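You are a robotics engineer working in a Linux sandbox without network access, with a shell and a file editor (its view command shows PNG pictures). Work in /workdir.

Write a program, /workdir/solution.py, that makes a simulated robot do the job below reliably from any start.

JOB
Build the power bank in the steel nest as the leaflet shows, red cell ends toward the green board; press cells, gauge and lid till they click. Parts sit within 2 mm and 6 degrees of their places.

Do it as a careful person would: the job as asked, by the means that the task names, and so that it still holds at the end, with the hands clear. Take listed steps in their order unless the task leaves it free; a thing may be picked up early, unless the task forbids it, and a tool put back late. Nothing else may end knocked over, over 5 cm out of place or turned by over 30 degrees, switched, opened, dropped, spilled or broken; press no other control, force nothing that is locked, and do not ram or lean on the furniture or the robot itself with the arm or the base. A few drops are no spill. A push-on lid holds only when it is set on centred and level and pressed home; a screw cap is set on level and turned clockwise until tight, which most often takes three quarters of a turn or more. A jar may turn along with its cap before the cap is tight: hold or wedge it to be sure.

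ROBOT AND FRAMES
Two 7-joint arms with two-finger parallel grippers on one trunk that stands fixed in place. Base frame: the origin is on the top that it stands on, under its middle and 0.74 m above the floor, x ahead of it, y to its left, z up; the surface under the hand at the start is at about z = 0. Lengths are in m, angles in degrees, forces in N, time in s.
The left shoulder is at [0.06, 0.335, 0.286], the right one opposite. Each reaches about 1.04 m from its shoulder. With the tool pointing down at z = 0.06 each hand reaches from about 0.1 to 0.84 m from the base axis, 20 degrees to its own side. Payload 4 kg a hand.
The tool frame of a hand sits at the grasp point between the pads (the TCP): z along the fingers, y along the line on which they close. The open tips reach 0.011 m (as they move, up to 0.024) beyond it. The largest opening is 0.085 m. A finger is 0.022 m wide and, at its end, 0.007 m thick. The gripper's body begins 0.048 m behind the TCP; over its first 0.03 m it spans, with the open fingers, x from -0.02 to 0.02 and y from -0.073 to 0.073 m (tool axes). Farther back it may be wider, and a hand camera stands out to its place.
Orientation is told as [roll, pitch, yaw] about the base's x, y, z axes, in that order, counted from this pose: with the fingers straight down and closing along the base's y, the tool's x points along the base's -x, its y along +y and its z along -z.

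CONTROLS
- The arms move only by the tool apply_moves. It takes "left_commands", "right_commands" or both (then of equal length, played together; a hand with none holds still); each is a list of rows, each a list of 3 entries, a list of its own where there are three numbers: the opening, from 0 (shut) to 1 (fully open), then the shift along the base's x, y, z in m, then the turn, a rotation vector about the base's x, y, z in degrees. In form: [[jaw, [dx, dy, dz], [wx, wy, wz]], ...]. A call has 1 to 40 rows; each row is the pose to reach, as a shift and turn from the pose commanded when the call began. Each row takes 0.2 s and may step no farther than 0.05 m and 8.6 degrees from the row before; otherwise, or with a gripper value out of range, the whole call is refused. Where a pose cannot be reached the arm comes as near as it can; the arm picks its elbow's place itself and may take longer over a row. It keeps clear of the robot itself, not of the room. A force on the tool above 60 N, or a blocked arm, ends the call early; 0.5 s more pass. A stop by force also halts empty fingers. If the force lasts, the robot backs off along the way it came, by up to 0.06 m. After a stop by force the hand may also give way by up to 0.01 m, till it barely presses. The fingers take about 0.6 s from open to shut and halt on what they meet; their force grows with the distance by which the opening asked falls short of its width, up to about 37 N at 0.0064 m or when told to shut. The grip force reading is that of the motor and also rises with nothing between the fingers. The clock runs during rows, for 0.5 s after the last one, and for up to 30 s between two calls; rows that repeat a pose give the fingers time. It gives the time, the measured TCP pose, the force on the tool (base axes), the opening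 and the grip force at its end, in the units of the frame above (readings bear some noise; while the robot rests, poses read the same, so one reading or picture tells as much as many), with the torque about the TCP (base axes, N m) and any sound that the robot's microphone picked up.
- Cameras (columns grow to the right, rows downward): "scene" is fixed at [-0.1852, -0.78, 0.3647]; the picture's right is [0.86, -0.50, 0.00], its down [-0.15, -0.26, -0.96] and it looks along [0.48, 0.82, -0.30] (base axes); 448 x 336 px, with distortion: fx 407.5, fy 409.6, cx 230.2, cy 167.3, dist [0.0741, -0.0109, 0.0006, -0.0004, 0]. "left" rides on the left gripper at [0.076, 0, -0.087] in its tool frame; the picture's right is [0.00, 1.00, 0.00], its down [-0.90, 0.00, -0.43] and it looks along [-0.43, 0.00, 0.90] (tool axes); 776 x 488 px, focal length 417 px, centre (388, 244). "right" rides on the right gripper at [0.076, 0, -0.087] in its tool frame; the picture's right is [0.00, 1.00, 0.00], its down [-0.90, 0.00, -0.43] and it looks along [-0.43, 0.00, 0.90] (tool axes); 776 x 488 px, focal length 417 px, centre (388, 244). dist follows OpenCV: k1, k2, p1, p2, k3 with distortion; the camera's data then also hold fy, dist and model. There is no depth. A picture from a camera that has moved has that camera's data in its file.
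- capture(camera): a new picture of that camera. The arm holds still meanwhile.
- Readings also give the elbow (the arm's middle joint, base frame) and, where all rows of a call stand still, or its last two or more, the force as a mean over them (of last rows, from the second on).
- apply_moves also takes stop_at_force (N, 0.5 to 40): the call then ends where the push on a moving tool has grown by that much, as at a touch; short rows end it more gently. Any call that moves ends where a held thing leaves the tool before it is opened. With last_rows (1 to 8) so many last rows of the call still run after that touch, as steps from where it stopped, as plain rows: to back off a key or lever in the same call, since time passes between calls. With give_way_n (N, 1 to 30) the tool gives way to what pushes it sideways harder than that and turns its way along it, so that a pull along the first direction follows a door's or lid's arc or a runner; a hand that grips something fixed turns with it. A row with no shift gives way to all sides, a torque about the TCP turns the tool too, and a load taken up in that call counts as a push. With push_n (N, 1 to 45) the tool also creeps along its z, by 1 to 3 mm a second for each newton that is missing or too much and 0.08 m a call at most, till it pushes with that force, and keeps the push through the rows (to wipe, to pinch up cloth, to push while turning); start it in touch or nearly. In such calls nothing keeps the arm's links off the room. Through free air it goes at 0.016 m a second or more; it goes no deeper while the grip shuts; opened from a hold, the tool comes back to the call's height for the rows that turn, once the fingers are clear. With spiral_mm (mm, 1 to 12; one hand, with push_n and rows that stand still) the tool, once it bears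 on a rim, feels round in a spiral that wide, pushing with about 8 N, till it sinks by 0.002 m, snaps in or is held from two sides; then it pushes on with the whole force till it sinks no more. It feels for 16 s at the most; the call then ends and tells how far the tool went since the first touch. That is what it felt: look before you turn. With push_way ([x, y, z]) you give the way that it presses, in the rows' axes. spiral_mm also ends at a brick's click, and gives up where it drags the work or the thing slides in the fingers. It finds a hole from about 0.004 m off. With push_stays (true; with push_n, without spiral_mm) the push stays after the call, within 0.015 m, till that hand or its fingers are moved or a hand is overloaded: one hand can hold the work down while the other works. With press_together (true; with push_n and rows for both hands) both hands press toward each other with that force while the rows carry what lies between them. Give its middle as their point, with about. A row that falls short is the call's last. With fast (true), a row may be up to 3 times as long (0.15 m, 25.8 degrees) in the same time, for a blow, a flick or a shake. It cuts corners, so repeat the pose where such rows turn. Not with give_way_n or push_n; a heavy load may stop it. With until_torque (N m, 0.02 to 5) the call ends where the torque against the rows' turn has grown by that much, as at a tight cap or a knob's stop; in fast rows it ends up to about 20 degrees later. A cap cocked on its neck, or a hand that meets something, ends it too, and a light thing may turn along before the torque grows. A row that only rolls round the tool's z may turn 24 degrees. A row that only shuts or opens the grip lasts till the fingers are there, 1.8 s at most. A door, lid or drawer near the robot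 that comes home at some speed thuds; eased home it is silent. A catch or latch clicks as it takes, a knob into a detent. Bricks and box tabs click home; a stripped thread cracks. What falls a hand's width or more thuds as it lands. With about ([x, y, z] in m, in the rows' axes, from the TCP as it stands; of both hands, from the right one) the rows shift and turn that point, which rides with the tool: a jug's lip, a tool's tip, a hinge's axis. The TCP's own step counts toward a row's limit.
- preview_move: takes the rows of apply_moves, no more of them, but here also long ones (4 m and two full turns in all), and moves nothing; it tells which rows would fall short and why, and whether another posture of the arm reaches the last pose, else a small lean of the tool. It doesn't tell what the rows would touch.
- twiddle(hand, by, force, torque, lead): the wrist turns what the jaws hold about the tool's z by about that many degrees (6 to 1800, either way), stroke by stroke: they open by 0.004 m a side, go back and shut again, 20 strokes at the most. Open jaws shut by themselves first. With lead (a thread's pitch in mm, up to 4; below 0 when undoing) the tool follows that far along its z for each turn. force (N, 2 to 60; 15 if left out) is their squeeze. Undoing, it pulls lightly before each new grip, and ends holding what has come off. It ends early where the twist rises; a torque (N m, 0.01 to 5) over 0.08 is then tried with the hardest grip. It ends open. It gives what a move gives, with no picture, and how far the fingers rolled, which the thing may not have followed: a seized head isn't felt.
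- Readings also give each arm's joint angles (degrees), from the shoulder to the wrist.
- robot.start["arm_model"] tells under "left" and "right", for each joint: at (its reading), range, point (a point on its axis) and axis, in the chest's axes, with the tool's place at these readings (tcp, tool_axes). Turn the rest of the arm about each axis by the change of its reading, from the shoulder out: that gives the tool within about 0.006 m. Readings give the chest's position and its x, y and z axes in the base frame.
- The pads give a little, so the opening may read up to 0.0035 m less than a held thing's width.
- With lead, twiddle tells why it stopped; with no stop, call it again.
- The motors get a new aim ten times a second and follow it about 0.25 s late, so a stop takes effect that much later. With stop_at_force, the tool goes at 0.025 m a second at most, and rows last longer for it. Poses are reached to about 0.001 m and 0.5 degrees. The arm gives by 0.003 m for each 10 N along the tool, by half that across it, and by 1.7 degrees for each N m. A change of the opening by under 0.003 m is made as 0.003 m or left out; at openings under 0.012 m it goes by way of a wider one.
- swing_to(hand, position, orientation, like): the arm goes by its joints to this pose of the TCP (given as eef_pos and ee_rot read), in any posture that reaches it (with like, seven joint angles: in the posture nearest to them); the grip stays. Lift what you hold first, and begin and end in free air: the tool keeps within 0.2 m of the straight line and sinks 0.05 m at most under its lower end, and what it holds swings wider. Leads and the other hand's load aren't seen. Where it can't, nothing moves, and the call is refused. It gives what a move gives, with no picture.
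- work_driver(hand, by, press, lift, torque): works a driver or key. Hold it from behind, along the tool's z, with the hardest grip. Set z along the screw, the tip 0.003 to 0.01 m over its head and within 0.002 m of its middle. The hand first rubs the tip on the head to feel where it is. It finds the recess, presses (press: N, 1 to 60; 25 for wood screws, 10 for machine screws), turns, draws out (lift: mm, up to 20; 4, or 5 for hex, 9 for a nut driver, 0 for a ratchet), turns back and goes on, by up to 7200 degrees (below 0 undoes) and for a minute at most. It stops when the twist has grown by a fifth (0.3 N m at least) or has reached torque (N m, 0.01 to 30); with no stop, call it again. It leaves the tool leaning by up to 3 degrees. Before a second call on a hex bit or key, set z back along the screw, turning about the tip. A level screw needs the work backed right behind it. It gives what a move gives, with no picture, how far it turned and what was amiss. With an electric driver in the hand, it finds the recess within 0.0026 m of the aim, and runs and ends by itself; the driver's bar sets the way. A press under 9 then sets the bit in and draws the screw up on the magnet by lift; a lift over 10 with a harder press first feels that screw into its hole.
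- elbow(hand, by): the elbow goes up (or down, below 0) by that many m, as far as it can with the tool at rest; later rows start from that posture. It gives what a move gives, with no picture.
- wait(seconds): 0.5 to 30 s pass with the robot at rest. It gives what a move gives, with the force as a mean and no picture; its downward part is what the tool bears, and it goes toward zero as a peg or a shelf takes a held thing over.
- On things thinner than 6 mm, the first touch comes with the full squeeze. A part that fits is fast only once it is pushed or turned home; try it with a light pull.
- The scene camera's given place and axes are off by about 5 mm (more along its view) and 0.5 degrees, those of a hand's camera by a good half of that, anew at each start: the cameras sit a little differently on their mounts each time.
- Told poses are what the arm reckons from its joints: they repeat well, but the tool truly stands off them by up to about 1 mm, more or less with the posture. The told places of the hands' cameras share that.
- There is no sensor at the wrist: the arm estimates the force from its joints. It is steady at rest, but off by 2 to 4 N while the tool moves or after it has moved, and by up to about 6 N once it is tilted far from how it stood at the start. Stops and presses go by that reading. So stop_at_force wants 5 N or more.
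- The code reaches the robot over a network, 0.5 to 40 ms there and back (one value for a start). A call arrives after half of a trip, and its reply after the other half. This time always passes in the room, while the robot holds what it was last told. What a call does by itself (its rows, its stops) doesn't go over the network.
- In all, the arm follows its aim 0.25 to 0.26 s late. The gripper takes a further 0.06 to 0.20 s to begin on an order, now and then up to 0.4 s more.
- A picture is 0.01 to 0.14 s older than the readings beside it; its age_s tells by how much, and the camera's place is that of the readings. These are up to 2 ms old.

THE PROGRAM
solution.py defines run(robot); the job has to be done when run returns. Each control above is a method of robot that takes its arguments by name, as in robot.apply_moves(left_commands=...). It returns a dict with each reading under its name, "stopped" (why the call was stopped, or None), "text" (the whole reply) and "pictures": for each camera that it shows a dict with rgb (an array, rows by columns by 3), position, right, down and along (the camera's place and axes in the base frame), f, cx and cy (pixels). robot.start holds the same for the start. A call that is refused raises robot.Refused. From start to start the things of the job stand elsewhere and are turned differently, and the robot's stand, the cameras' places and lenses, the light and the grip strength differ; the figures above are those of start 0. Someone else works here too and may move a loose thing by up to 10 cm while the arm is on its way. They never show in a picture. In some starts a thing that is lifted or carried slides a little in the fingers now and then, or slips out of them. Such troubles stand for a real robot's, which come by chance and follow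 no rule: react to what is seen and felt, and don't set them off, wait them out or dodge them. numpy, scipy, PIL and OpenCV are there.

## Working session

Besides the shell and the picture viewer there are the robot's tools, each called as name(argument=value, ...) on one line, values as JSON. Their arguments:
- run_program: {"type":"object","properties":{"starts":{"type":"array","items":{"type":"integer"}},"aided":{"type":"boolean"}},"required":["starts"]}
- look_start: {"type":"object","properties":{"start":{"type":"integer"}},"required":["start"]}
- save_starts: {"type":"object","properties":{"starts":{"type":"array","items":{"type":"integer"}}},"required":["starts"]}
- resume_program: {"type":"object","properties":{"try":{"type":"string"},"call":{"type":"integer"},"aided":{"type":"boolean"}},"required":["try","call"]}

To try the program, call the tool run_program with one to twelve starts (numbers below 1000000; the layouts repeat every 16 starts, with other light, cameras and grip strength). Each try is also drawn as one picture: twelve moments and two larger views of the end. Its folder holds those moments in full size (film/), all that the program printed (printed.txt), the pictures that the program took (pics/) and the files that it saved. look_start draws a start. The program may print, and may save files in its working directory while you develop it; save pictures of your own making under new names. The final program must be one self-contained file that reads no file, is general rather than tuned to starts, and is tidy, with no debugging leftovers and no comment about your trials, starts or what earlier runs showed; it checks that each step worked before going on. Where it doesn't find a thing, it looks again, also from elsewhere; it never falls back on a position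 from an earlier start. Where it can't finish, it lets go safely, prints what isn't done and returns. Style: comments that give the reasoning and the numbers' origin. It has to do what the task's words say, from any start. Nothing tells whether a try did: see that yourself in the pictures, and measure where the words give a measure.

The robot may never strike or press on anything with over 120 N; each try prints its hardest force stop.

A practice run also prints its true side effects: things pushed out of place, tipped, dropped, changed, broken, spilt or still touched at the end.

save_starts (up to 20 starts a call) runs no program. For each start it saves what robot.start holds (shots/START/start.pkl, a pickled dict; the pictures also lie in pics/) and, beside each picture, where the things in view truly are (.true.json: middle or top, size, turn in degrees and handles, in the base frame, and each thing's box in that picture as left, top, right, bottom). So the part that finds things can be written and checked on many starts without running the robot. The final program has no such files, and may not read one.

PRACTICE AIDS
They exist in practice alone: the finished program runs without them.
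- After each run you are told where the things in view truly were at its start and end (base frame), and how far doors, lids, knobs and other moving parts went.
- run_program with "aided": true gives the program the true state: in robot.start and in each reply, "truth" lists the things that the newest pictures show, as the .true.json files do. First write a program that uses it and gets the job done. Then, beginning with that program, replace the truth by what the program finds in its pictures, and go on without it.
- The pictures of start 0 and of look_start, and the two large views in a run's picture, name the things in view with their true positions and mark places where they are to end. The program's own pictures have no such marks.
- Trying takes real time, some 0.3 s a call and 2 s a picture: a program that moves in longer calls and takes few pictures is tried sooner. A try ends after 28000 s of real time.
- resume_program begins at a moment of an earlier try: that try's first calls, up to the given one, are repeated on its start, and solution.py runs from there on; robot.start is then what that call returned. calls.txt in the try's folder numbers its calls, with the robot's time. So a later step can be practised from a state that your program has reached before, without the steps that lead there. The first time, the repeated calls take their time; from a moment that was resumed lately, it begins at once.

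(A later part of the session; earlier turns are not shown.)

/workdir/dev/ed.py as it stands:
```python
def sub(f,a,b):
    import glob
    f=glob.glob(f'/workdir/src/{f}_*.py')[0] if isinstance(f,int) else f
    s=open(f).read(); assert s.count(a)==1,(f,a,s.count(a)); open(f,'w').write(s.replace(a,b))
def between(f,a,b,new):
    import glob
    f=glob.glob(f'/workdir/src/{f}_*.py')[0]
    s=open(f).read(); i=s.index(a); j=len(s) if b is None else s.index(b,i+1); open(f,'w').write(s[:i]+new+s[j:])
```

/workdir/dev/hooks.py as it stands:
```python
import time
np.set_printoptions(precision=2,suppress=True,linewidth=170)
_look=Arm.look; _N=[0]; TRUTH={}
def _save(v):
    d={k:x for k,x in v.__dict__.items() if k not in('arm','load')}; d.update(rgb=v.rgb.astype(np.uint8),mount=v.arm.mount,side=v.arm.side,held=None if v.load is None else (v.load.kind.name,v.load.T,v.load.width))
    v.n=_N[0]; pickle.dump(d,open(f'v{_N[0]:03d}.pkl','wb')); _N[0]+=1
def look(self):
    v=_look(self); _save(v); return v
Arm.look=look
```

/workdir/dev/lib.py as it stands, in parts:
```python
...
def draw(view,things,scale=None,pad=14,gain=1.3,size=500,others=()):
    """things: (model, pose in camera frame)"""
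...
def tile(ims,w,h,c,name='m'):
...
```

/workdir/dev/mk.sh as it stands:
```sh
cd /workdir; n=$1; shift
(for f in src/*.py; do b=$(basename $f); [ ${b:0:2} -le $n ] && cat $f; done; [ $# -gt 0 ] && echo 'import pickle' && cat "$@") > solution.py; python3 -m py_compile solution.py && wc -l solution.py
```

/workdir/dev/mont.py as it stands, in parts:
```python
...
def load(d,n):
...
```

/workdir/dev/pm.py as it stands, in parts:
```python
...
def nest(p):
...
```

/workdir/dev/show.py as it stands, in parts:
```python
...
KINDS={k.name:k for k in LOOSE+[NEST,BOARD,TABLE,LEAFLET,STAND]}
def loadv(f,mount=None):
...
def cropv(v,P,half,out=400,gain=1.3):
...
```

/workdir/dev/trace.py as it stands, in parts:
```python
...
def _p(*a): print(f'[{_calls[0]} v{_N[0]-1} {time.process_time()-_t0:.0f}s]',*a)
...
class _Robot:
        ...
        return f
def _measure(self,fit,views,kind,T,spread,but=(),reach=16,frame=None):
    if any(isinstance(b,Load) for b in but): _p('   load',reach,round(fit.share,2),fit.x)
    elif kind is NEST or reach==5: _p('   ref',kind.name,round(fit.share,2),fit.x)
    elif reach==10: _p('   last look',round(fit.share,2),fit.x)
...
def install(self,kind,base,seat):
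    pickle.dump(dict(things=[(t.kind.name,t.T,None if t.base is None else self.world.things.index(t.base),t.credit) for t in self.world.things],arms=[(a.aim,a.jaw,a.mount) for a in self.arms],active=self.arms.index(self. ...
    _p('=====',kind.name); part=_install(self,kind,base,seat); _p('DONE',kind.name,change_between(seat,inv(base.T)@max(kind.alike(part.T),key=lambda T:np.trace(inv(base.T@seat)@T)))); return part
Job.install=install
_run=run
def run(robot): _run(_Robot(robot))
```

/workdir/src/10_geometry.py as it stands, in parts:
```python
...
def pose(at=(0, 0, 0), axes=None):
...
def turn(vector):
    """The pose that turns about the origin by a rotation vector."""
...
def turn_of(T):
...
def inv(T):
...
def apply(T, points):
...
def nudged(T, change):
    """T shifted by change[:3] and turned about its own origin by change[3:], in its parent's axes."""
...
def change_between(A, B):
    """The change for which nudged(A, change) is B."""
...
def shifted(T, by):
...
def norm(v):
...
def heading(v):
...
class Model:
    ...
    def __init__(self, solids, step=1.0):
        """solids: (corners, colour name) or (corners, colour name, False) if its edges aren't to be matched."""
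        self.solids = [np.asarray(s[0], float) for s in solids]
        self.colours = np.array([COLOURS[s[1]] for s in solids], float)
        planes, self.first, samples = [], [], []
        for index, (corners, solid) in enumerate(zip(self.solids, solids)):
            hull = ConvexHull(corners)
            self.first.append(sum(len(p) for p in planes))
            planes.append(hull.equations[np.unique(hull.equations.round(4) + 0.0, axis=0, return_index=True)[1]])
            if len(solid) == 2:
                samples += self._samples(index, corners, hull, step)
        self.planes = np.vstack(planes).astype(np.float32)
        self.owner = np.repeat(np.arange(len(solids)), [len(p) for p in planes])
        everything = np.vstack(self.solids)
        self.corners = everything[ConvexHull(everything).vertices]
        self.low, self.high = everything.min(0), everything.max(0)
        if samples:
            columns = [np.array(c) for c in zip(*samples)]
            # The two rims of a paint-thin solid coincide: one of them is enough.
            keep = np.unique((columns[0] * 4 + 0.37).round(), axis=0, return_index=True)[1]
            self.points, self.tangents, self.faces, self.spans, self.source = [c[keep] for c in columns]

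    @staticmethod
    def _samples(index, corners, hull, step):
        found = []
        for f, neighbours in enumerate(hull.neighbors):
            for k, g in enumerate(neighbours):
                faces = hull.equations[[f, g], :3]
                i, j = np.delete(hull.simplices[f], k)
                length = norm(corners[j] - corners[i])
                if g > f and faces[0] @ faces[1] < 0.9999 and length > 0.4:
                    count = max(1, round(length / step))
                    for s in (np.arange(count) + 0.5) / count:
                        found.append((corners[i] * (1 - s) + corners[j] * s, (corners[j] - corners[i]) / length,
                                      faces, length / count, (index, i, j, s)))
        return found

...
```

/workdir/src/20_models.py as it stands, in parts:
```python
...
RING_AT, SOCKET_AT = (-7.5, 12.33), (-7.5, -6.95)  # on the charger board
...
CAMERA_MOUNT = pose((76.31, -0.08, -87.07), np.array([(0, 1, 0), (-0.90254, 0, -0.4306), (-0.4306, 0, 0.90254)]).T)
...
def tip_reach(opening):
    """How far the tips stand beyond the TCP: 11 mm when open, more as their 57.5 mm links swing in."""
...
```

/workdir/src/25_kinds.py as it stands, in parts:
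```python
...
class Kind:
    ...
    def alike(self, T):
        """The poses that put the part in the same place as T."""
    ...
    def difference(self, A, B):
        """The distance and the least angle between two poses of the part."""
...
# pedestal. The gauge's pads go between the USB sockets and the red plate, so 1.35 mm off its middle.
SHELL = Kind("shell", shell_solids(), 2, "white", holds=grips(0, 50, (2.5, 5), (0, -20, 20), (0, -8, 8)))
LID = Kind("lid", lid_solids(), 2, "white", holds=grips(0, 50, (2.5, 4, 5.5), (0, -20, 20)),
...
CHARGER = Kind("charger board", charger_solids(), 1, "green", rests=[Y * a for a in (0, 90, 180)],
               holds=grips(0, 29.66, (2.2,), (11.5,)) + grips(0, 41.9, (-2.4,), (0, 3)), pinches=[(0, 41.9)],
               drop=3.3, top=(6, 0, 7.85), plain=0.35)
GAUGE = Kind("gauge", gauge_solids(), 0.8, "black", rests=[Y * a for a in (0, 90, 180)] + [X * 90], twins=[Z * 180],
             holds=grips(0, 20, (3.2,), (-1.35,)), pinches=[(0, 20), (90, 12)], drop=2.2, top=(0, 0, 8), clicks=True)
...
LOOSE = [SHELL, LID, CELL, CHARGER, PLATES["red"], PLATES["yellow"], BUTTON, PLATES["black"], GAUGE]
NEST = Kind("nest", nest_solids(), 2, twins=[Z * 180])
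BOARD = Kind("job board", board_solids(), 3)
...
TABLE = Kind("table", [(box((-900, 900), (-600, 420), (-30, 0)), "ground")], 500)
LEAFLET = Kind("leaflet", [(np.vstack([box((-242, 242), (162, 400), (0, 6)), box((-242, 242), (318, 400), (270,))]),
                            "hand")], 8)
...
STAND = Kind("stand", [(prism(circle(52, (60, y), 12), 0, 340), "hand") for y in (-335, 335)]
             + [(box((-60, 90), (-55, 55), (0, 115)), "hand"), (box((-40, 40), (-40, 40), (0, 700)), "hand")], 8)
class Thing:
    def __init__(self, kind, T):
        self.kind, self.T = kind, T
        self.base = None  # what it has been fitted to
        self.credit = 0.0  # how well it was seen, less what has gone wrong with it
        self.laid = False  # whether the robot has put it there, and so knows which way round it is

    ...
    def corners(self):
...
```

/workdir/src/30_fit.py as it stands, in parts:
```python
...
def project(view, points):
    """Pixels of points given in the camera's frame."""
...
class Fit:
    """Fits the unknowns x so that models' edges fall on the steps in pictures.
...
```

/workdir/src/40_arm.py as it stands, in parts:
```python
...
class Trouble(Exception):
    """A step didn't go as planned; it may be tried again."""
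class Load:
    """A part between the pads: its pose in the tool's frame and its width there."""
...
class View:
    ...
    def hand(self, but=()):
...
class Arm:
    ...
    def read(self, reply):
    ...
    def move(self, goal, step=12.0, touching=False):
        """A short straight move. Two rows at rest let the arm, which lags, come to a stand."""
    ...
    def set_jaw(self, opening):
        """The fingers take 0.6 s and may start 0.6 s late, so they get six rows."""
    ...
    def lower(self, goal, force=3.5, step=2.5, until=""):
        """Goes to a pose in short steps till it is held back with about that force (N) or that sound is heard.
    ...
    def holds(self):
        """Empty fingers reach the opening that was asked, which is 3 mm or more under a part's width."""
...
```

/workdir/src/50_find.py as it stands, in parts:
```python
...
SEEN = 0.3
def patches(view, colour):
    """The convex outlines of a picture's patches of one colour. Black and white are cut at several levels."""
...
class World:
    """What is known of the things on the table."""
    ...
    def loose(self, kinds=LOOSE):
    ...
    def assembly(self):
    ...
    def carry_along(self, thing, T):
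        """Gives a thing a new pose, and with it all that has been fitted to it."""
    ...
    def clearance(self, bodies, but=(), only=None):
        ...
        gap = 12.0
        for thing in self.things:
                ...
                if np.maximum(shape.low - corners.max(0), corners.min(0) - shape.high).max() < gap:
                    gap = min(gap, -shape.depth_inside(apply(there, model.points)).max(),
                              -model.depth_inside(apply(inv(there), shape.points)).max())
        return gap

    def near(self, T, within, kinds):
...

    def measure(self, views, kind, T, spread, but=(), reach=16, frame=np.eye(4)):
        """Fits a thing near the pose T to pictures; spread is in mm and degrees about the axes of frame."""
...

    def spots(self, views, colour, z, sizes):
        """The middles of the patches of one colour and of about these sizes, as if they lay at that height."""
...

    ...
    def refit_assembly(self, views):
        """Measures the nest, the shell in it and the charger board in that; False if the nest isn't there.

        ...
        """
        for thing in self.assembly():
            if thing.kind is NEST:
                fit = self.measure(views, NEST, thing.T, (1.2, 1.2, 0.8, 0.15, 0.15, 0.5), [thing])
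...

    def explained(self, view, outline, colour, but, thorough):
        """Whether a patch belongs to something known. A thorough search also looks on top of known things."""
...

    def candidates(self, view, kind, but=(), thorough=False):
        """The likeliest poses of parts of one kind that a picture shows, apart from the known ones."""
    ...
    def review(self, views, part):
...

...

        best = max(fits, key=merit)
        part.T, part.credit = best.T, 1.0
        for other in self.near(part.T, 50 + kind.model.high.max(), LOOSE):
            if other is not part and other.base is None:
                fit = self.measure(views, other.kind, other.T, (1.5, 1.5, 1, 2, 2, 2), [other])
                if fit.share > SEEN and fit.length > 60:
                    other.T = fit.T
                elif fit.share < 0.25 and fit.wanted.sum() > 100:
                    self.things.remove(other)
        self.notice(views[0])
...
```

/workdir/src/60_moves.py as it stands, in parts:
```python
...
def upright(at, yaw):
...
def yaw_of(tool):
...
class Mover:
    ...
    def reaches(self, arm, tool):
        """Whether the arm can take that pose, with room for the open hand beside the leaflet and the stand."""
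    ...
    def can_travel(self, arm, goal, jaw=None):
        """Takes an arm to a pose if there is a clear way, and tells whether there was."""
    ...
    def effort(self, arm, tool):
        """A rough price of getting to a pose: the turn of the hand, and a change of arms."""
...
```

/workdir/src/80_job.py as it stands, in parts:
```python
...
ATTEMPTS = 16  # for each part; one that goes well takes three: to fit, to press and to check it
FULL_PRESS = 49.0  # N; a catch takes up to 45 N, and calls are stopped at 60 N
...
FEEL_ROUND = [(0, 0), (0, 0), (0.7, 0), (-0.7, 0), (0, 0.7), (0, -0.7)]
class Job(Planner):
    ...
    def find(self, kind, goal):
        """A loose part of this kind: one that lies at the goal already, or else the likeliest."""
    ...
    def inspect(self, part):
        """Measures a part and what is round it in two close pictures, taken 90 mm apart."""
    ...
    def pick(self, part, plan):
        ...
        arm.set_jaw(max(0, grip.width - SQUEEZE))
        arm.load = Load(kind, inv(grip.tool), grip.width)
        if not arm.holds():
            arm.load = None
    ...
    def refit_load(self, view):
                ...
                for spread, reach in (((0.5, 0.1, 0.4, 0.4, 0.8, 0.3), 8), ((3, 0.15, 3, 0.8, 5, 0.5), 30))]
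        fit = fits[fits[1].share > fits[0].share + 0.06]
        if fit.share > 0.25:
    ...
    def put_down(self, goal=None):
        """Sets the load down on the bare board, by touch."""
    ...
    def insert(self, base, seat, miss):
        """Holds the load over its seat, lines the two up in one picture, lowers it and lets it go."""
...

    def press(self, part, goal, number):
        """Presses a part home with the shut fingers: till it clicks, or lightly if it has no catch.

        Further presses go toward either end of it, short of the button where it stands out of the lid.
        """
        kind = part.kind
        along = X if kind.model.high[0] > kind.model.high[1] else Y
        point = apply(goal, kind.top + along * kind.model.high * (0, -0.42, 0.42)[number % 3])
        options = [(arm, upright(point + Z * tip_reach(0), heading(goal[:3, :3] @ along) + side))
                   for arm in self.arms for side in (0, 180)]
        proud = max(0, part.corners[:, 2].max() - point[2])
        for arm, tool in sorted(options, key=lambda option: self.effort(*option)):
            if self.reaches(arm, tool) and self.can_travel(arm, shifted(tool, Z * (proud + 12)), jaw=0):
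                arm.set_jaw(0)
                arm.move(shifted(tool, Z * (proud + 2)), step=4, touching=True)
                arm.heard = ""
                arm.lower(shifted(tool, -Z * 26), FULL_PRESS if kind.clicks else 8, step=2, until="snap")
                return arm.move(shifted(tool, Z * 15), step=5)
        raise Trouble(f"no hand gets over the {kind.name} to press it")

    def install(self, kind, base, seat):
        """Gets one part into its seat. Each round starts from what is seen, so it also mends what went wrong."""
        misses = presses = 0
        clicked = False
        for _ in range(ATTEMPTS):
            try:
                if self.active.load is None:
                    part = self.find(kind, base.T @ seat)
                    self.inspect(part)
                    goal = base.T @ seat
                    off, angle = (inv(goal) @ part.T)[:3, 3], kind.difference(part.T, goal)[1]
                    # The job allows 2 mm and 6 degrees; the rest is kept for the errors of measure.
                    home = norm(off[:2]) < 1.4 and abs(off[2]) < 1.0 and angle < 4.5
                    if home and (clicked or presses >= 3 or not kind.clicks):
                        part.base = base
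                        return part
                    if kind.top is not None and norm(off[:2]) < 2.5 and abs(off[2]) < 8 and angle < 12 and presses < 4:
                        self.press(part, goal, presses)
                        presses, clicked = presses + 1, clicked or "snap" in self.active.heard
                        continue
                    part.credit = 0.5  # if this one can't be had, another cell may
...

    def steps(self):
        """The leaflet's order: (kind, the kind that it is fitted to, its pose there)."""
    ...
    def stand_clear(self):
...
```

```bash
cd /workdir; python3 - <<'E'
exec(open('/workdir/dev/ed.py').read())
sub(80,"fit = fits[fits[1].share > fits[0].share + 0.06]","fit = fits[1] if fits[1].share > fits[0].share + 0.06 else fits[0]")
sub(80,"arm.load = Load(kind, inv(grip.tool), grip.width)\n        if not","""missed = (inv(arm.tool) @ tool)[:3, 3] * [1, 0, 1]  # across their faces the pads centre the part
        arm.load = Load(kind, shifted(inv(grip.tool), missed), grip.width)
        if not""")
s=open('dev/trace.py').read()
s=s[:s.index('_run=run')]+'''_run=run
RESUME=None
def run(robot):
    if RESUME is None:
        pickle.dump(dict(robot.start),open('start.pkl','wb')); return _run(_Robot(robot))
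    import os
    now=robot.start; r=_Robot(robot); r.start=pickle.load(open(os.path.dirname(RESUME)+'/start.pkl','rb'))
    pickle.dump(r.start,open('start.pkl','wb')); _calls[0]=int(RESUME[-8:-4])
    job=Job(r); s=pickle.load(open(RESUME,'rb')); K={k.name:k for k in LOOSE+[NEST,BOARD,TABLE,LEAFLET,STAND]}
    w=job.world; w.things=[Thing(K[n],T) for n,T,b,c in s['things']]
    for t,(n,T,b,c) in zip(w.things,s['things']):
        t.credit=c; t.base=None if b is None else w.things[b]
        if t.kind is NEST: w.nest=t
        if t.kind is BOARD: w.board=t
    for a,(aim,jaw,mount) in zip(job.arms,s['arms']):
        a.read(now); a.aim,a.jaw,a.mount=aim,jaw,mount
        if np.abs(change_between(a.first_tool,a.tool)).max()>30: a.open_views*=5
    job.active=job.arms[s['active']]
    if 'EXPERIMENT' in globals(): return EXPERIMENT(job)
    fitted={t.kind:t for t in w.assembly()}
    try:
        for kind,base,seat in list(job.steps())[len(w.assembly())-1:][:STEPS]:
            job.last_seen=None; fitted[kind]=job.install(kind,fitted[base],seat)
    except Trouble as t: print('NOT DONE',t)
    job.stand_clear()
STEPS=99
'''
open('dev/trace.py','w').write(s)
E
bash dev/mk.sh 99 dev/hooks.py dev/trace.py
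```

```text
1697 solution.py
```

run_program(starts=[2], aided=true)

```text
start 2: the program ran to its end; ended at 1264 s after 896 calls; force stops 0; side effects: none; picture: runs/014_start2/film.png
truly, at the start (base frame, m): power bank shell middle [0.411, -0.064, 0.016], turned -90.0 degrees; black contact plate middle [0.413, -0.198, 0.017], turned 96.0 degrees; yellow contact plate middle [0.392, 0.076, 0.017], turned -42.0 degrees; red contact plate middle [0.208, -0.239, 0.017], turned -175.0 degrees; charger board middle [0.258, -0.229, 0.02], turned 0.0 degrees; push button middle [0.249, -0.292, 0.014], turned 81.0 degrees; round cell middle [0.437, 0.136, 0.017], turned 25.0 degrees; round cell middle [0.349, 0.131, 0.017], turned 90.0 degrees; round cell middle [0.289, 0.131, 0.017], turned 90.0 degrees; round cell middle [0.129, 0.133, 0.009], turned -58.0 degrees; charge gauge middle [0.288, -0.299, 0.02], turned -90.0 degrees; power bank lid middle [0.208, -0.064, 0.014], turned -90.0 degrees; power bank leaflet middle [0.58, -0.064, 0.133], turned -90.0 degrees; assembly nest middle [0.305, -0.064, 0.015], turned -90.0 degrees; battery job board middle [0.313, -0.064, 0.008], turned -90.0 degrees
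truly, at the end (base frame, m): power bank shell middle [0.306, -0.067, 0.024], turned -90.0 degrees; black contact plate middle [0.306, 0.021, 0.026], turned -90.0 degrees; yellow contact plate middle [0.306, -0.05, 0.026], turned -90.0 degrees; red contact plate middle [0.307, -0.12, 0.026], turned 90.0 degrees; charger board middle [0.399, -0.076, 0.012], turned -89.0 degrees; push button middle [0.249, -0.293, 0.014], turned 81.0 degrees; round cell middle [0.295, -0.085, 0.027], turned -90.0 degrees; round cell middle [0.295, -0.014, 0.027], turned -90.0 degrees; round cell middle [0.317, -0.014, 0.027], turned -90.0 degrees; round cell middle [0.317, -0.085, 0.027], turned -90.0 degrees; charge gauge middle [0.391, -0.069, 0.014], turned -90.0 degrees; power bank lid middle [0.208, -0.065, 0.014], turned -90.0 degrees; assembly nest middle [0.306, -0.067, 0.015], turned -90.0 degrees; battery job board middle [0.313, -0.065, 0.008], turned -90.0 degrees; power bank leaflet middle [0.58, -0.064, 0.133], turned -90.0 degrees
3.1 -69.6  10. ] in nest [ 3.13 85.45  1.44] [0.2 0.4 0.3] left
[826 v108 117s] plan left w 20 pen 0 open 34 yaw -269 tilt 0 stage None
[829 v109 117s]    last look 0.68 [-0.13  0.13  0.01 -0.   -0.02 -0.05]
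[838 v109 117s]    lower () {'force': 5, 'step': 5} short 2.78 F [-0.8  2.2  5.3] open 33.6 
gauge: the fingers met something on their way down to the gauge
[845 v111 117s]    ref nest 0.9 [-0.09 -0.12  0.11 -0.04  0.03  0.09]
[845 v111 117s]    ref shell 0.68 [-0.38  0.24 -0.3   0.11  0.21 -0.17]
[845 v111 118s]    ref charger board 0.01 [-0.03  0.    0.   -0.    0.    0.  ]
[845 v111 118s]    fits 1 [(413, 0.76, 0)]
[845 v111 119s]    fits 18 []
[845 v111 120s] seen gauge at [392.9 -69.3   9.5] in nest [ 2.83 85.31  0.94] [0.1 0.6 0.2] left
[845 v111 120s] plan left w 20 pen 0 open 34 yaw -269 tilt 0 stage None
[848 v112 120s]    last look 0.68 [-0.08 -0.1   0.03 -0.07  0.01 -0.17]
[857 v112 120s]    lower () {'force': 5, 'step': 5} short 3.39 F [0.1 1.2 3.9] open 34.0 
gauge: the fingers met something on their way down to the gauge
[864 v114 120s]    ref nest 0.91 [ 0.09  0.26  0.08 -0.    0.03  0.  ]
[864 v114 120s]    ref shell 0.73 [ 0.1  -0.27 -0.01  0.07 -0.05  0.02]
[864 v114 120s]    ref charger board 0.01 [-0.04 -0.   -0.   -0.    0.    0.  ]
[864 v114 121s]    fits 1 [(407, 0.75, 0)]
[864 v114 122s]    fits 14 [(47, 0.51, 83)]
[864 v114 122s] seen gauge at [393.  -69.4   9.8] in nest [ 3.16 85.29  1.19] [-0.2  0.7  0.3] left
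[864 v114 122s] plan left w 20 pen 0 open 34 yaw -269 tilt 0 stage None
[867 v115 122s]    last look 0.68 [-0.17 -0.12  0.01  0.15  0.   -0.09]
[876 v115 122s]    lower () {'force': 5, 'step': 5} short 2.91 F [ 0.4 -0.1  3.6] open 34.0 
gauge: the fingers met something on their way down to the gauge
[883 v117 122s]    ref nest 0.9 [-0.23  0.17 -0.4  -0.07  0.01  0.09]
[883 v117 123s]    ref shell 0.71 [ 0.14 -0.28  0.22  0.03  0.05 -0.09]
[883 v117 123s]    ref charger board 0.0 [-0.   -0.02 -0.01 -0.    0.   -0.  ]
[883 v117 124s]    fits 1 [(384, 0.72, 1)]
[883 v117 124s]    fits 18 []
[883 v117 125s] seen gauge at [393.  -69.5   9.6] in nest [ 3.56 85.51  1.38] [-0.4  0.4  0.3] left
[883 v117 125s] plan left w 20 pen 0 open 34 yaw -269 tilt 1 stage None
[886 v118 125s]    last look 0.66 [-0.27  0.23  0.06  0.16  0.01 -0.08]
[895 v118 125s]    lower () {'force': 5, 'step': 5} short 3.3 F [-1.5  1.8  4.4] open 34.0 
gauge: the fingers met something on their way down to the gauge
Not done: the gauge couldn't be fitted.
```

```bash
cd /workdir; grep -E "DONE|:" runs/014_start2/printed.txt | grep -v lower | head -14; awk '/===== charger/,0' runs/014_start2/printed.txt | head -62 | cut -c1-150
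```

```text
[73 v12 25s] DONE shell [-0.04  0.1  -0.2  -0.13  0.09  0.05]
[136 v20 36s] DONE black plate [-0.05 -0.03  0.02  0.27  1.44  0.07]
[184 v26 39s] DONE yellow plate [ 0.08 -0.36  0.15 -0.06  1.53  0.24]
[233 v32 43s] DONE red plate [ 0.33  0.17 -0.2  -0.56  0.33 -0.07]
[303 v40 48s] DONE cell [-0.18 -0.05  0.54 -0.15 -0.53 -0.14]
[365 v48 54s] DONE cell [ 0.2   0.06  0.18 -0.28 -0.42 -0.02]
[433 v57 60s] DONE cell [-0.23 -0.05  0.34 -0.24 -0.26 -0.07]
[498 v65 67s] DONE cell [-0.17  0.08  0.15  0.29  0.24  0.03]
[546 v72 72s] DONE charger board [-0.34  0.37  0.36 -0.01  0.43 -0.21]
gauge: the fingers met something on their way down to the gauge
gauge: the fingers met something on their way down to the gauge
gauge: the fingers met something on their way down to the gauge
gauge: the fingers met something on their way down to the gauge
gauge: the fingers met something on their way down to the gauge
[498 v65 67s] ===== charger board
[508 v67 67s]    fits 1 [(594, 0.46, 1)]
[508 v67 67s]    fits 0 []
[508 v67 68s] seen charger board at [ 257.1 -229.5   16.7] in nest [165.29 -47.     8.44] [-0.3 -0.6 90.4] right
[508 v67 68s] plan left w 29.66 pen 0 open 43.66 yaw -180 tilt 1 stage None
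[514 v68 68s]    last look 0.52 [ 1.74 -0.47  0.37 -0.25  0.65  0.06]
[521 v68 68s]    lower () {'force': 5, 'step': 5} short 0.16 F [0.8 0.9 1.8] open 43.7 snap
[523 v68 68s] picked 29.6 6.2
[530 v69 69s]    load 8 0.42 [-0.18 -0.03  0.16  0.09 -0.24  0.01]
[530 v69 69s]    load 30 0.39 [-0.95 -0.04 -0.1   0.29 -5.42 -0.14]
[530 v69 69s]    ref nest 0.75 [ 0.57 -0.35  1.15 -0.05 -0.03  0.72]
[530 v69 69s]    ref shell 0.75 [ 0.92 -0.36  0.03 -0.04  0.01 -0.54]
[532 v70 69s]    load 8 0.42 [-0.12 -0.02  0.12  0.1  -0.22  0.03]
[532 v70 69s]    load 30 0.43 [-0.4  -0.07  0.47  0.42 -0.69  0.03]
[532 v70 69s]    ref nest 0.74 [ 0.12 -0.13  0.    0.01 -0.01  0.03]
[532 v70 70s]    ref shell 0.79 [ 0.11 -0.04 -0.03 -0.08 -0.02 -0.08]
[538 v70 70s]    lower () {'force': 4} short 1.75 F [0.8 1.7 1.6] open 29.6 
[546 v72 70s]    ref nest 0.67 [ 0.32  0.12 -0.65 -0.11 -0.14 -0.25]
[546 v72 71s]    ref shell 0.68 [-0.39  0.1   0.02  0.17 -0.06  0.24]
[546 v72 71s]    fits 1 [(804, 0.59, 0)]
[546 v72 71s]    fits 0 []
[546 v72 72s] seen charger board at [ 306.3 -138.9   28.6] in nest [74.05  0.06 19.79] [ 0.1  0.4 -0.2] left
[546 v72 72s] DONE charger board [-0.34  0.37  0.36 -0.01  0.43 -0.21]
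[546 v72 72s] ===== gauge
[552 v74 73s]    fits 1 [(145, 0.58, 175)]
[552 v74 74s]    fits 32 [(277, 0.67, 4), (273, 0.66, 3), (190, 0.55, 11), (144, 0.58, 175), (129, 0.56, 175)]
[552 v74 75s] seen gauge at [ 289.4 -299.8   16.6] in nest [234.85 -17.31   7.44] [  5.7  -2.5 179.1] left
[552 v74 75s] plan left w 20 pen 0 open 34 yaw 89 tilt 4 stage None
[555 v75 75s]    last look 0.81 [-0.27  0.25 -0.16  0.22  0.01  0.16]
[563 v75 75s]    lower () {'force': 5, 'step': 5} short -0.22 F [0.8 0.6 2.1] open 33.6 
[565 v75 75s] picked 19.900000000000002 -2.6
[570 v76 75s]    load 8 0.66 [-0.64 -0.04 -0.1  -0.11 -0.8  -0.01]
[570 v76 75s]    load 30 0.68 [-2.06 -0.05  2.   -0.33 -1.49  0.01]
[570 v76 75s]    ref nest 0.78 [-0.43 -0.19  0.57 -0.03 -0.02  0.18]
[570 v76 75s]    ref shell 0.82 [ 0.3  -0.04  0.12 -0.06 -0.01 -0.17]
[570 v76 75s]    ref charger board 0.47 [-0.07 -0.14  0.02 -0.01  0.01 -0.04]
[575 v76 75s]    lower () {'force': 4} short 0.79 F [-1.8  0.1  2.9] open 19.900000000000002 
[583 v78 76s]    ref nest 0.79 [ 0.44  0.03 -0.48 -0.07 -0.1  -0.14]
[583 v78 76s]    ref shell 0.76 [-0.36  0.01 -0.04  0.08 -0.06  0.12]
[583 v78 77s]    ref charger board 0.55 [ 0.22 -0.2   0.01 -0.02  0.01  0.07]
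[583 v78 77s]    fits 1 [(275, 0.76, 2)]
[583 v78 78s]    fits 18 [(28, 0.7, 6), (25, 0.69, 174)]
[583 v78 79s] seen gauge at [ 299.5 -131.2   30.5] in nest [66.22 -6.75 21.47] [ 0.5  2.6 -0.9] left
[593 v78 79s]    lower (49.0,) {'step': 2, 'until': 'snap'} short 24.84 F [-0.1 -0.3  3.9] open 0.0 snap
[600 v80 79s]    ref nest 0.85 [-0.07  0.04  0.13  0.18 -0.03 -0.03]
[600 v80 80s]    ref shell 0.66 [0.06 0.14 0.1  0.15 0.08 0.12]
[600 v80 80s]    ref charger board 0.36 [ 0.12  0.56 -0.08 -0.04  0.05  0.12]
[600 v80 81s]    fits 1 [(202, 0.8, 1)]
[600 v80 81s]    fits 14 []
[600 v80 82s] seen gauge at [ 299.9 -131.2   28.5] in nest [66.22 -6.24 19.56] [ 1.2  0.4 -0.5] left
[619 v80 82s]    lower (49.0,) {'step': 2, 'until': 'snap'} short 24.37 F [ 0.5 -1.6  3.8] open 0.0 
[626 v82 82s]    ref nest 0.83 [ 0.44 -0.84  0.14 -0.17  0.01  0.11]
[626 v82 83s]    ref shell 0.61 [ 0.43 -0.13  0.03  0.01  0.18 -0.05]
[626 v82 83s]    ref charger board 0.31 [-0.54 -0.03  0.04  0.    0.03 -0.03]
[626 v82 84s]    fits 1 [(203, 0.73, 5)]
[626 v82 85s]    fits 26 []
[626 v82 86s] seen gauge at [ 300.3 -131.4   29.3] in nest [65.63 -6.36 20.05] [2.4 4.6 0.1] left
[646 v82 86s]    lower (49.0,) {'step': 2, 'until': 'snap'} short 24.06 F [ 0.6 -0.4  3.7] open 0.0 
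[653 v84 87s]    ref nest 0.83 [ 0.35 -0.78 -0.06  0.05 -0.01  0.02]
[653 v84 87s]    ref shell 0.64 [-0.09  0.05 -0.06  0.02 -0.01 -0.03]
[653 v84 87s]    ref charger board 0.29 [-0.34 -0.03  0.03  0.    0.04  0.01]
[653 v84 88s]    fits 1 [(181, 0.68, 4)]
```

```bash
cd /workdir; cat >> dev/show.py <<'E'
def state(f):
    s=pickle.load(open(f,'rb')); w=World(); w.things=[Thing(KINDS[n],T) for n,T,b,c in s['things']]
    for t,(n,T,b,c) in zip(w.things,s['things']):
        t.credit=c; t.base=None if b is None else w.things[b]
        if t.kind is NEST: w.nest=t
        if t.kind is BOARD: w.board=t
    return w
def vv(d,*ns): return [loadv(f'{d}/v{n:03d}.pkl') for n in ns]
E
cat > dev/t2.py <<'E'
exec(open('/workdir/dev/show.py').read())
d='runs/014_start2'; ims=[]; raw=[]
for ns in ((77,78),(79,80)):
    w=state(d+'/state0546.pkl'); vs=vv(d,*ns); w.refit_assembly(vs); pcb=w.assembly()[-1]
    pcb=[t for t in w.things if t.kind is CHARGER][0]
    f=w.measure(vs,CHARGER,pcb.T,(1,1,1.5,2,2,1),[pcb]); print('pcb',f.share,f.x,(inv(w.nest.T)@f.T)[:3,3]); pcb.T=f.T
    for dz in (0,1.4):
        g=w.measure(vs,GAUGE,pcb.T@pose((*SOCKET_AT,1.6+dz)),(2,2,2.5,6,6,3)); print('gauge',g.share,g.score,g.x,(inv(w.nest.T)@g.T)[:3,3],g.doubt)
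    for v in vs:
        ims.append(draw(v,[(GAUGE.model,inv(v.camera)@g.T),(CHARGER.model,inv(v.camera)@pcb.T)],size=380)); raw.append(cropv(v,pcb.T[:3,3],28,380))
tile(ims+raw,380,380,4)
E
export OMP_NUM_THREADS=1; python3 dev/t2.py
```

```text
pcb 0.445447476828785 [ 0.   -0.04  0.04 -0.27 -0.02  0.07] [74.47  0.07 19.95]
gauge 0.7620283252908059 275.8223869682537 [ 0.13  0.79 -0.07  2.38 -0.36 -0.89] [66.19 -6.74 21.5 ] [0.2  0.24 0.16 1.7  1.43 0.67]
gauge 0.7618806242472116 275.75657976674404 [ 0.14  0.78 -1.46  2.38 -0.37 -0.9 ] [66.19 -6.74 21.5 ] [0.2  0.24 0.16 1.7  1.43 0.67]
pcb 0.27950205406296735 [-0.01  0.01  0.04 -0.24  0.38  0.  ] [73.76  0.38 19.82]
gauge 0.7437401388483124 213.39693110590855 [ 0.33 -0.96 -1.67 -5.95 -2.23 -1.11] [67.24 -6.24 19.83] [0.24 0.43 0.26 2.82 1.48 0.69]
gauge 0.8114657669462327 204.01762488890563 [ 0.29 -0.05 -3.31 -0.68 -1.61 -0.53] [66.34 -6.26 19.59] [0.25 0.58 0.28 3.61 1.54 0.8 ]
```

View /workdir/pics/m.png

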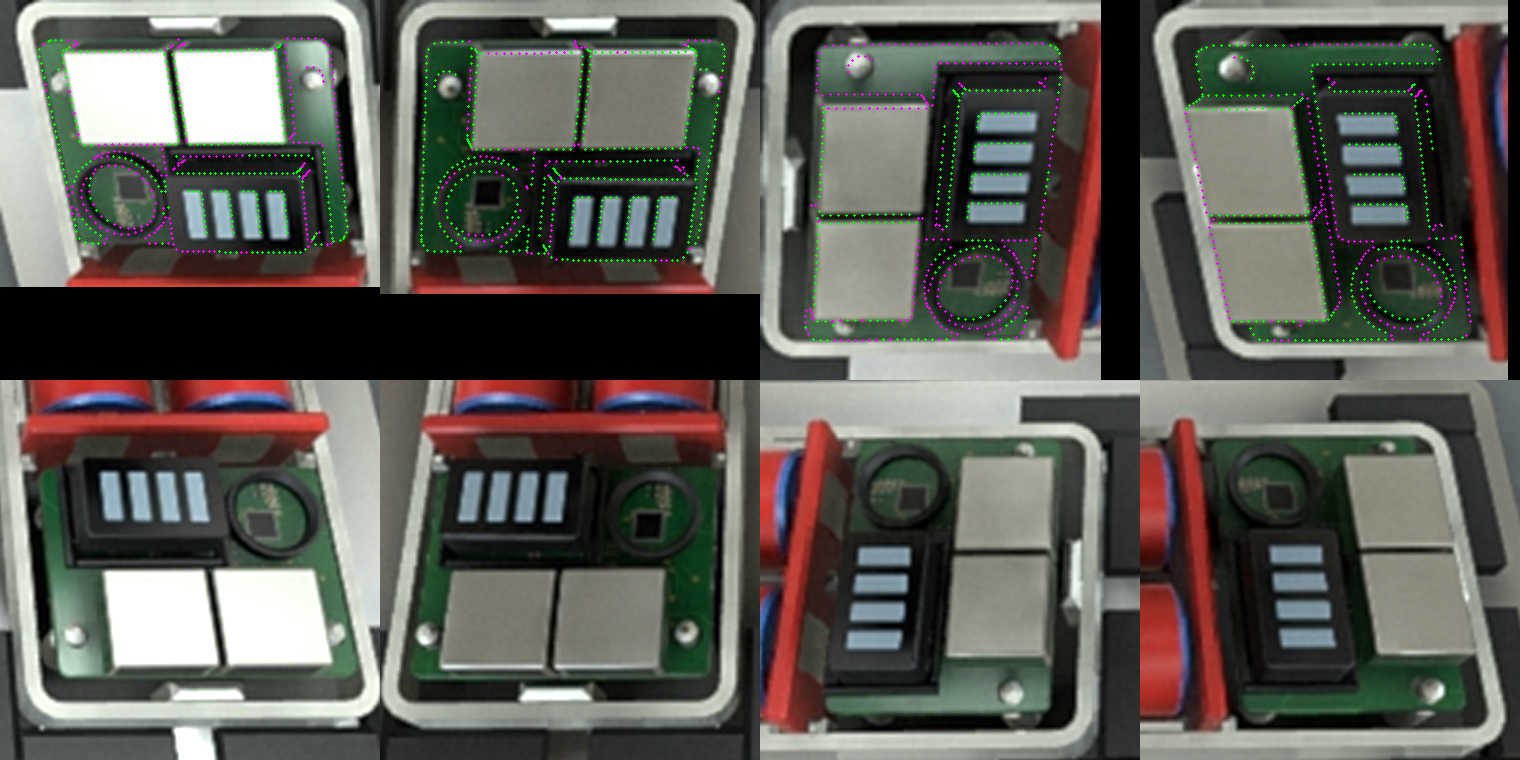

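```bash
cd /workdir; cat > dev/t2.py <<'E'
exec(open('/workdir/dev/show.py').read())
d='runs/014_start2'
for st,ns in (('0136',(25,26)),('0233',(37,38,39,40)),('0498',(71,72)),('0546',(77,78,79,80,81,82,83,84))):
    for n in ns:
        w=state(d+f'/state{st}.pkl'); v,=vv(d,n); sh=[t for t in w.things if t.kind is SHELL][0]
        f=w.measure([v],SHELL,sh.T,(1.5,1.5,1.5,.5,.5,.5),[sh]); g=w.measure([v],NEST,w.nest.T,(1.5,1.5,1.5,.5,.5,.5),[w.nest])
        print(n,v.side,v.tool[:3,3].round(),round(yaw_of(v.tool)),'shell',round(f.share,2),f.T[:3,3],turn_of(f.T@turn(Z*90)),'nest',round(g.share,2),g.T[:3,3],turn_of(g.T@turn(Z*90)))
for n in (0,5,20,40,72,80): v,=vv(d,n); print(v.side,change_between(CAMERA_MOUNT,v.mount))
E
export OMP_NUM_THREADS=1; python3 dev/t2.py; ls runs/014_start2/pics | head -4; cat runs/014_start2/pics/*.json | head -c 600
```

```text
25 right [280. -91. 107.] -180 shell 0.71 [304.3  -64.07  16.01] [0.07 0.12 0.03] nest 0.91 [304.35 -64.42   8.11] [0.12 0.06 0.02]
26 right [279.  -2. 107.] -180 shell 0.71 [304.36 -64.1   16.06] [-0.08  0.12  0.07] nest 0.91 [304.51 -64.55   8.48] [0.07 0.08 0.02]
37 left [272.  10. 119.] -270 shell 0.54 [306.45 -65.07  15.88] [ 0.63 -0.63  0.39] nest 0.89 [306.32 -64.89   8.93] [-0.26 -0.08  0.22]
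38 left [362.  10. 118.] -270 shell 0.73 [306.36 -65.26  17.07] [-0.09 -0.07  0.15] nest 0.87 [306.41 -64.97   8.75] [-0.18  0.02  0.3 ]
39 left [362.  10. 118.] -270 shell 0.73 [306.25 -65.11  17.06] [-0.14 -0.15  0.21] nest 0.89 [306.24 -64.67   8.67] [-0.24  0.06  0.24]
40 left [272.  10. 118.] -270 shell 0.54 [306.55 -65.14  15.87] [ 0.65 -0.67  0.42] nest 0.89 [306.46 -64.96   8.93] [-0.17 -0.02  0.21]
71 left [ 351. -114.  108.] -270 shell 0.61 [305.03 -64.88  14.78] [-0.09  2.01  0.13] nest 0.62 [306.13 -65.05   8.86] [-0.12 -0.02  0.13]
72 left [ 261. -114.  108.] -270 shell 0.58 [305.47 -65.38  17.02] [-0.23 -0.    0.16] nest 0.77 [305.87 -64.8    8.79] [-0.13  0.05  0.21]
77 left [ 254. -103.   99.] 90 shell 0.79 [305.41 -65.56  17.05] [-0.36  0.15  0.15] nest 0.89 [305.99 -65.03   8.72] [-0.2  -0.13  0.22]
78 left [ 344. -103.  100.] 90 shell 0.81 [305.49 -65.3   16.21] [0.11 0.37 0.08] nest 0.74 [305.99 -65.08   8.72] [-0.07 -0.03  0.15]
79 left [ 328. -176.   98.] 0 shell 0.69 [305.27 -65.65  17.13] [-0.1   0.21  0.27] nest 0.84 [305.92 -64.98   8.38] [-0.09 -0.3   0.2 ]
80 left [328. -86.  98.] 0 shell 0.63 [305.69 -65.2   16.92] [0.   0.04 0.27] nest 0.87 [305.96 -64.93   8.93] [-0.11  0.01  0.2 ]
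81 left [ 329. -176.   96.] 0 shell 0.67 [306.05 -66.5   17.52] [-0.04  0.65  0.34] nest 0.85 [306.26 -65.8    8.8 ] [-0.25  0.04  0.28]
82 left [329. -86.  96.] 0 shell 0.68 [306.52 -66.14  17.  ] [-0.16 -0.1   0.32] nest 0.86 [306.42 -65.83   9.05] [-0.23  0.03  0.34]
83 left [ 330. -176.   97.] 0 shell 0.75 [306.39 -67.07  17.1 ] [-0.07  0.14  0.36] nest 0.85 [306.58 -66.56   8.62] [-0.12 -0.14  0.36]
84 left [329. -87.  96.] 0 shell 0.64 [306.86 -66.89  16.92] [-0.07 -0.15  0.38] nest 0.87 [306.81 -66.6    9.  ] [-0.18 -0.01  0.37]
left [ 3.88  1.63 -4.08 -0.24 -0.26  0.19]
right [ 0.77  0.72  2.63 -0.23  0.1  -0.06]
right [ 0.74  0.71  2.61 -0.23  0.12 -0.06]
left [ 3.97  1.64 -3.99 -0.24 -0.33  0.2 ]
left [ 3.97  1.64 -3.99 -0.24 -0.33  0.2 ]
left [ 3.97  1.64 -3.99 -0.24 -0.33  0.2 ]
000_left.json
000_left.png
000_right.json
000_right.png
{"position": [0.3618, 0.1416, 0.3554], "right": [-0.0028, 1.0, -0.0019], "down": [0.9006, 0.0033, 0.4345], "along": [0.4345, -0.0005, -0.9006], "f": 416.7, "cx": 388.0, "cy": 244.0, "age_s": 0.043}{"position": [0.3995, -0.2619, 0.3911], "right": [-0.0018, 1.0, 0.0014], "down": [0.9023, 0.001, 0.4311], "along": [0.4311, 0.0021, -0.9023], "f": 416.7, "cx": 388.0, "cy": 244.0, "age_s": 0.044}{"position": [0.083, -0.8875, 0.3433], "right": [0.9821, -0.1885, 0.0], "down": [-0.0438, -0.2282, -0.9726], "along": [0.1833, 0.9552, -0.2323], "f": 442.3, "cx": 230.2, "cy": 167.3, "fy": 444.5, "dist": [0.0
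```

```bash
cd /workdir; python3 - <<'E'
exec(open('/workdir/dev/ed.py').read())
sub(10,'''[c[keep] for c in columns]
''','''[c[keep] for c in columns]
            self.probes = np.vstack([self.points, everything])  # the points that are tested for overlap
''')
sub(10,"self.points, self.tangents, self.faces, self.spans, self.source =","self.points, self.tangents, self.faces, self.spans =")
sub(10,"faces, length / count, (index, i, j, s)))","faces, length / count))")
sub(10,"self._samples(index, corners, hull, step)","self._samples(corners, hull, step)")
sub(10,"def _samples(index, corners, hull, step)","def _samples(corners, hull, step)")
sub(10,"for index, (corners, solid) in enumerate(zip(self.solids, solids)):","for corners, solid in zip(self.solids, solids):")
sub(50,"apply(there, model.points)","apply(there, model.probes)")
sub(50,"apply(inv(there), shape.points)","apply(inv(there), shape.probes)")
sub(25,"self.base = None  # what it has been fitted to","self.base = self.seat = None  # what it has been fitted to, and its proper pose there")
sub(25,'(0, -20, 20), (0, -8, 8)))','(0, -20, 20), (0, -8, 8)),\n             top=(0, 0, 11.2))')
between(50,"    def measure(","    def spots(",'''    def measure(self, views, kind, T, spread, but=(), reach=16, frame=np.eye(4), riders=()):
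        """Fits a thing near the pose T to pictures; spread is in mm and degrees about the axes of frame.

        Riders are things that have been fitted to it, whose edges count as its own.
        """
        others = [t for t in self.near(T, 25 + kind.model.high.max(), LOOSE + [NEST]) if t not in [*but, *riders]]
        scenes = [(v, inv(v.camera), v.hand(but) + [(t.kind.model, inv(v.camera) @ t.T) for t in others])
                  for v in views]
        members = [(kind.model, np.eye(4))] + [(t.kind.model, t.seat) for t in riders]
        start = inv(frame) @ T

        def layout(x):
            there = frame @ nudged(start, x)
            for view, seen, scene in scenes:
                bodies = [(model, seen @ there @ seat) for model, seat in members]
                for body in bodies:
                    yield view, *body, scene + [other for other in bodies if other is not body]

        fit = Fit(layout, spread, (reach, 5, 3), search=400)
        fit.T = frame @ nudged(start, fit.x)
        return fit

''')
between(50,"        for thing in self.assembly():\n            if thing.kind is NEST","    def explained",'''        nest, *carriers = [t for t in self.assembly() if t.kind in (NEST, SHELL, CHARGER)]
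        fit = self.measure(views, NEST, nest.T, (1.2, 1.2, 0.8, 0.15, 0.15, 0.4), [nest], riders=carriers[:1])
        if fit.share < SEEN:
            return False
        self.carry_along(nest, fit.T)
        for thing in carriers:
            T = thing.base.T @ thing.seat
            fit = self.measure(views, thing.kind, T, (0.25, 0.25, 0.1, 0.05, 0.05, 0.2), [thing], reach=4)
            self.carry_along(thing, fit.T if fit.share > 0.25 else T)
        return True

''')
sub(50,'''        best = max(fits, key=merit)
''','''        best = max(fits, key=merit)
        # A small part's lean is hard to see, so it is taken to lie level if that fits about as well.
        T = kind.alike(best.T)[0]
        axis = T[:3, np.argmax(np.abs(T[2, :3]))]
        lean = np.degrees(np.cross(axis * np.sign(axis[2]), Z))
        if norm(lean) < 9:
            level = self.measure(views, kind, nudged(T, np.r_[0, 0, 0, lean]), (1, 1, 1, 0.1, 0.1, 1), [part], 8)
            best = level if level.score > 0.9 * best.score else best
''')
between(80,"    def press(","    def steps(",'''    def press(self, part, goal, number):
        """Presses a part home with the shut fingers: till it clicks, or lightly if it has no catch.

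        Further presses go toward either end of it, short of the button where it stands out of the lid.
        Returns how high above its seat the part felt; the pressed pads give by 1 mm.
        """
        kind = part.kind
        along = X if kind.model.high[0] > kind.model.high[1] else Y
        point = apply(goal, kind.top + along * kind.model.high * (0, -0.42, 0.42)[number % 3])
        options = [(arm, upright(point + Z * tip_reach(0), heading(goal[:3, :3] @ along) + side))
                   for arm in self.arms for side in (0, 180)]
        proud = max(0, part.corners[:, 2].max() - point[2])
        for arm, tool in sorted(options, key=lambda option: self.effort(*option)):
            if self.reaches(arm, tool) and self.can_travel(arm, shifted(tool, Z * (proud + 12)), jaw=0):
                arm.set_jaw(0)
                arm.move(shifted(tool, Z * (proud + 2)), step=4, touching=True)
                arm.heard = ""
                short = arm.lower(shifted(tool, -Z * 26), FULL_PRESS if kind.clicks else 8, step=2, until="snap")
                arm.move(shifted(tool, Z * 15), step=5)
                return short - 26 + 1
        raise Trouble(f"no hand gets over the {kind.name} to press it")

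    def install(self, kind, base, seat):
        """Gets one part into its seat. Each round starts from what is seen, so it also mends what went wrong."""
        misses, felt, clicked = 0, [], False
        for _ in range(ATTEMPTS):
            try:
                if self.active.load is None:
                    part = self.find(kind, base.T @ seat)
                    self.inspect(part)
                    goal = base.T @ seat
                    off, angle = (inv(goal) @ part.T)[:3, 3], kind.difference(part.T, goal)[1]
                    close = norm(off[:2]) < 2.5 and abs(off[2]) < 8 and angle < 12
                    # The job allows 2 mm and 6 degrees; the rest is kept for the errors of measure.
                    home = norm(off[:2]) < 1.5 and abs(off[2]) < 1.2 and angle < 4.5
                    home |= close and min(felt, default=9) < 1.0 and (clicked or norm(off[:2]) < 2 and angle < 6)
                    # A catch that has taken in silence can only be told by its yielding no more.
                    if home and (clicked or len(felt) >= 3 or not kind.clicks):
                        part.base, part.seat, part.T = base, seat, goal
                        return part
                    if close and kind.top is not None and len(felt) < (6 if clicked else 3):
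                        felt.append(self.press(part, goal, len(felt)))
                        clicked |= "snap" in self.active.heard
                        continue
                    if close and clicked:
                        break
                    part.credit = 0.5  # if this one can't be had, another cell may
                    plan = self.plan(part, goal)
                    self.pick(part, plan)
                    misses, felt, clicked = 0, [], False
                    if plan.stage is not None:
                        self.put_down(plan.stage)
                        continue
                if misses >= len(FEEL_ROUND):
                    self.put_down()
                    continue
                misses += 1
                self.insert(base, seat, misses - 1)
                clicked = "snap" in self.active.heard
            except Trouble as trouble:
                print(f"{kind.name}: {trouble}")
                arm = self.active
                if arm.load is not None and not arm.holds():
                    arm.load, self.last_seen = None, arm.tool[:3, 3]
        raise Trouble(f"the {kind.name} couldn't be fitted")

''')
sub('dev/trace.py',"reach=16,frame=None):","reach=16,frame=None,riders=()):")
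sub('dev/trace.py',"reach==5","reach==4")
sub('dev/trace.py',"_p('DONE',kind.name,change_between(seat,inv(base.T)@max(kind.alike(part.T),key=lambda T:np.trace(inv(base.T@seat)@T))))","_p('DONE',kind.name)")
for f in ('dev/trace.py','dev/show.py'):
    s=open(f).read().replace("        if t.kind is NEST: w.nest=t","        if t.base is not None: t.seat=inv(t.base.T)@t.T if t.kind not in(SHELL,CHARGER) else pose(Z*8) if t.kind is SHELL else pose((74,0,11.7))\n        if t.kind is NEST: w.nest=t"); open(f,'w').write(s)
E
cat > dev/t2.py <<'E'
exec(open('/workdir/dev/show.py').read())
d='runs/014_start2'; w=state(d+'/state0498.pkl'); vs=vv(d,66,67,68); p=w.loose([CHARGER])[0]; ims=[]
for v in vs:
    im=np.clip(v.rgb*1.5,0,255).astype(np.uint8).copy()
    for o in patches(v,'green'):
        cv2.polylines(im,[o.astype(np.int32)],True,(255,0,255),1)
    u=project(v,apply(inv(v.camera),p.T[:3,3])).astype(int)
    ims.append(cv2.resize(im[max(0,u[1]-100):u[1]+100,u[0]-100:u[0]+100],None,fx=2,fy=2)); print(len(w.candidates(v,CHARGER,[p],True)))
tile(ims,400,400,3)
E
export OMP_NUM_THREADS=1; python3 dev/t2.py
```

```text
0
0
0
```

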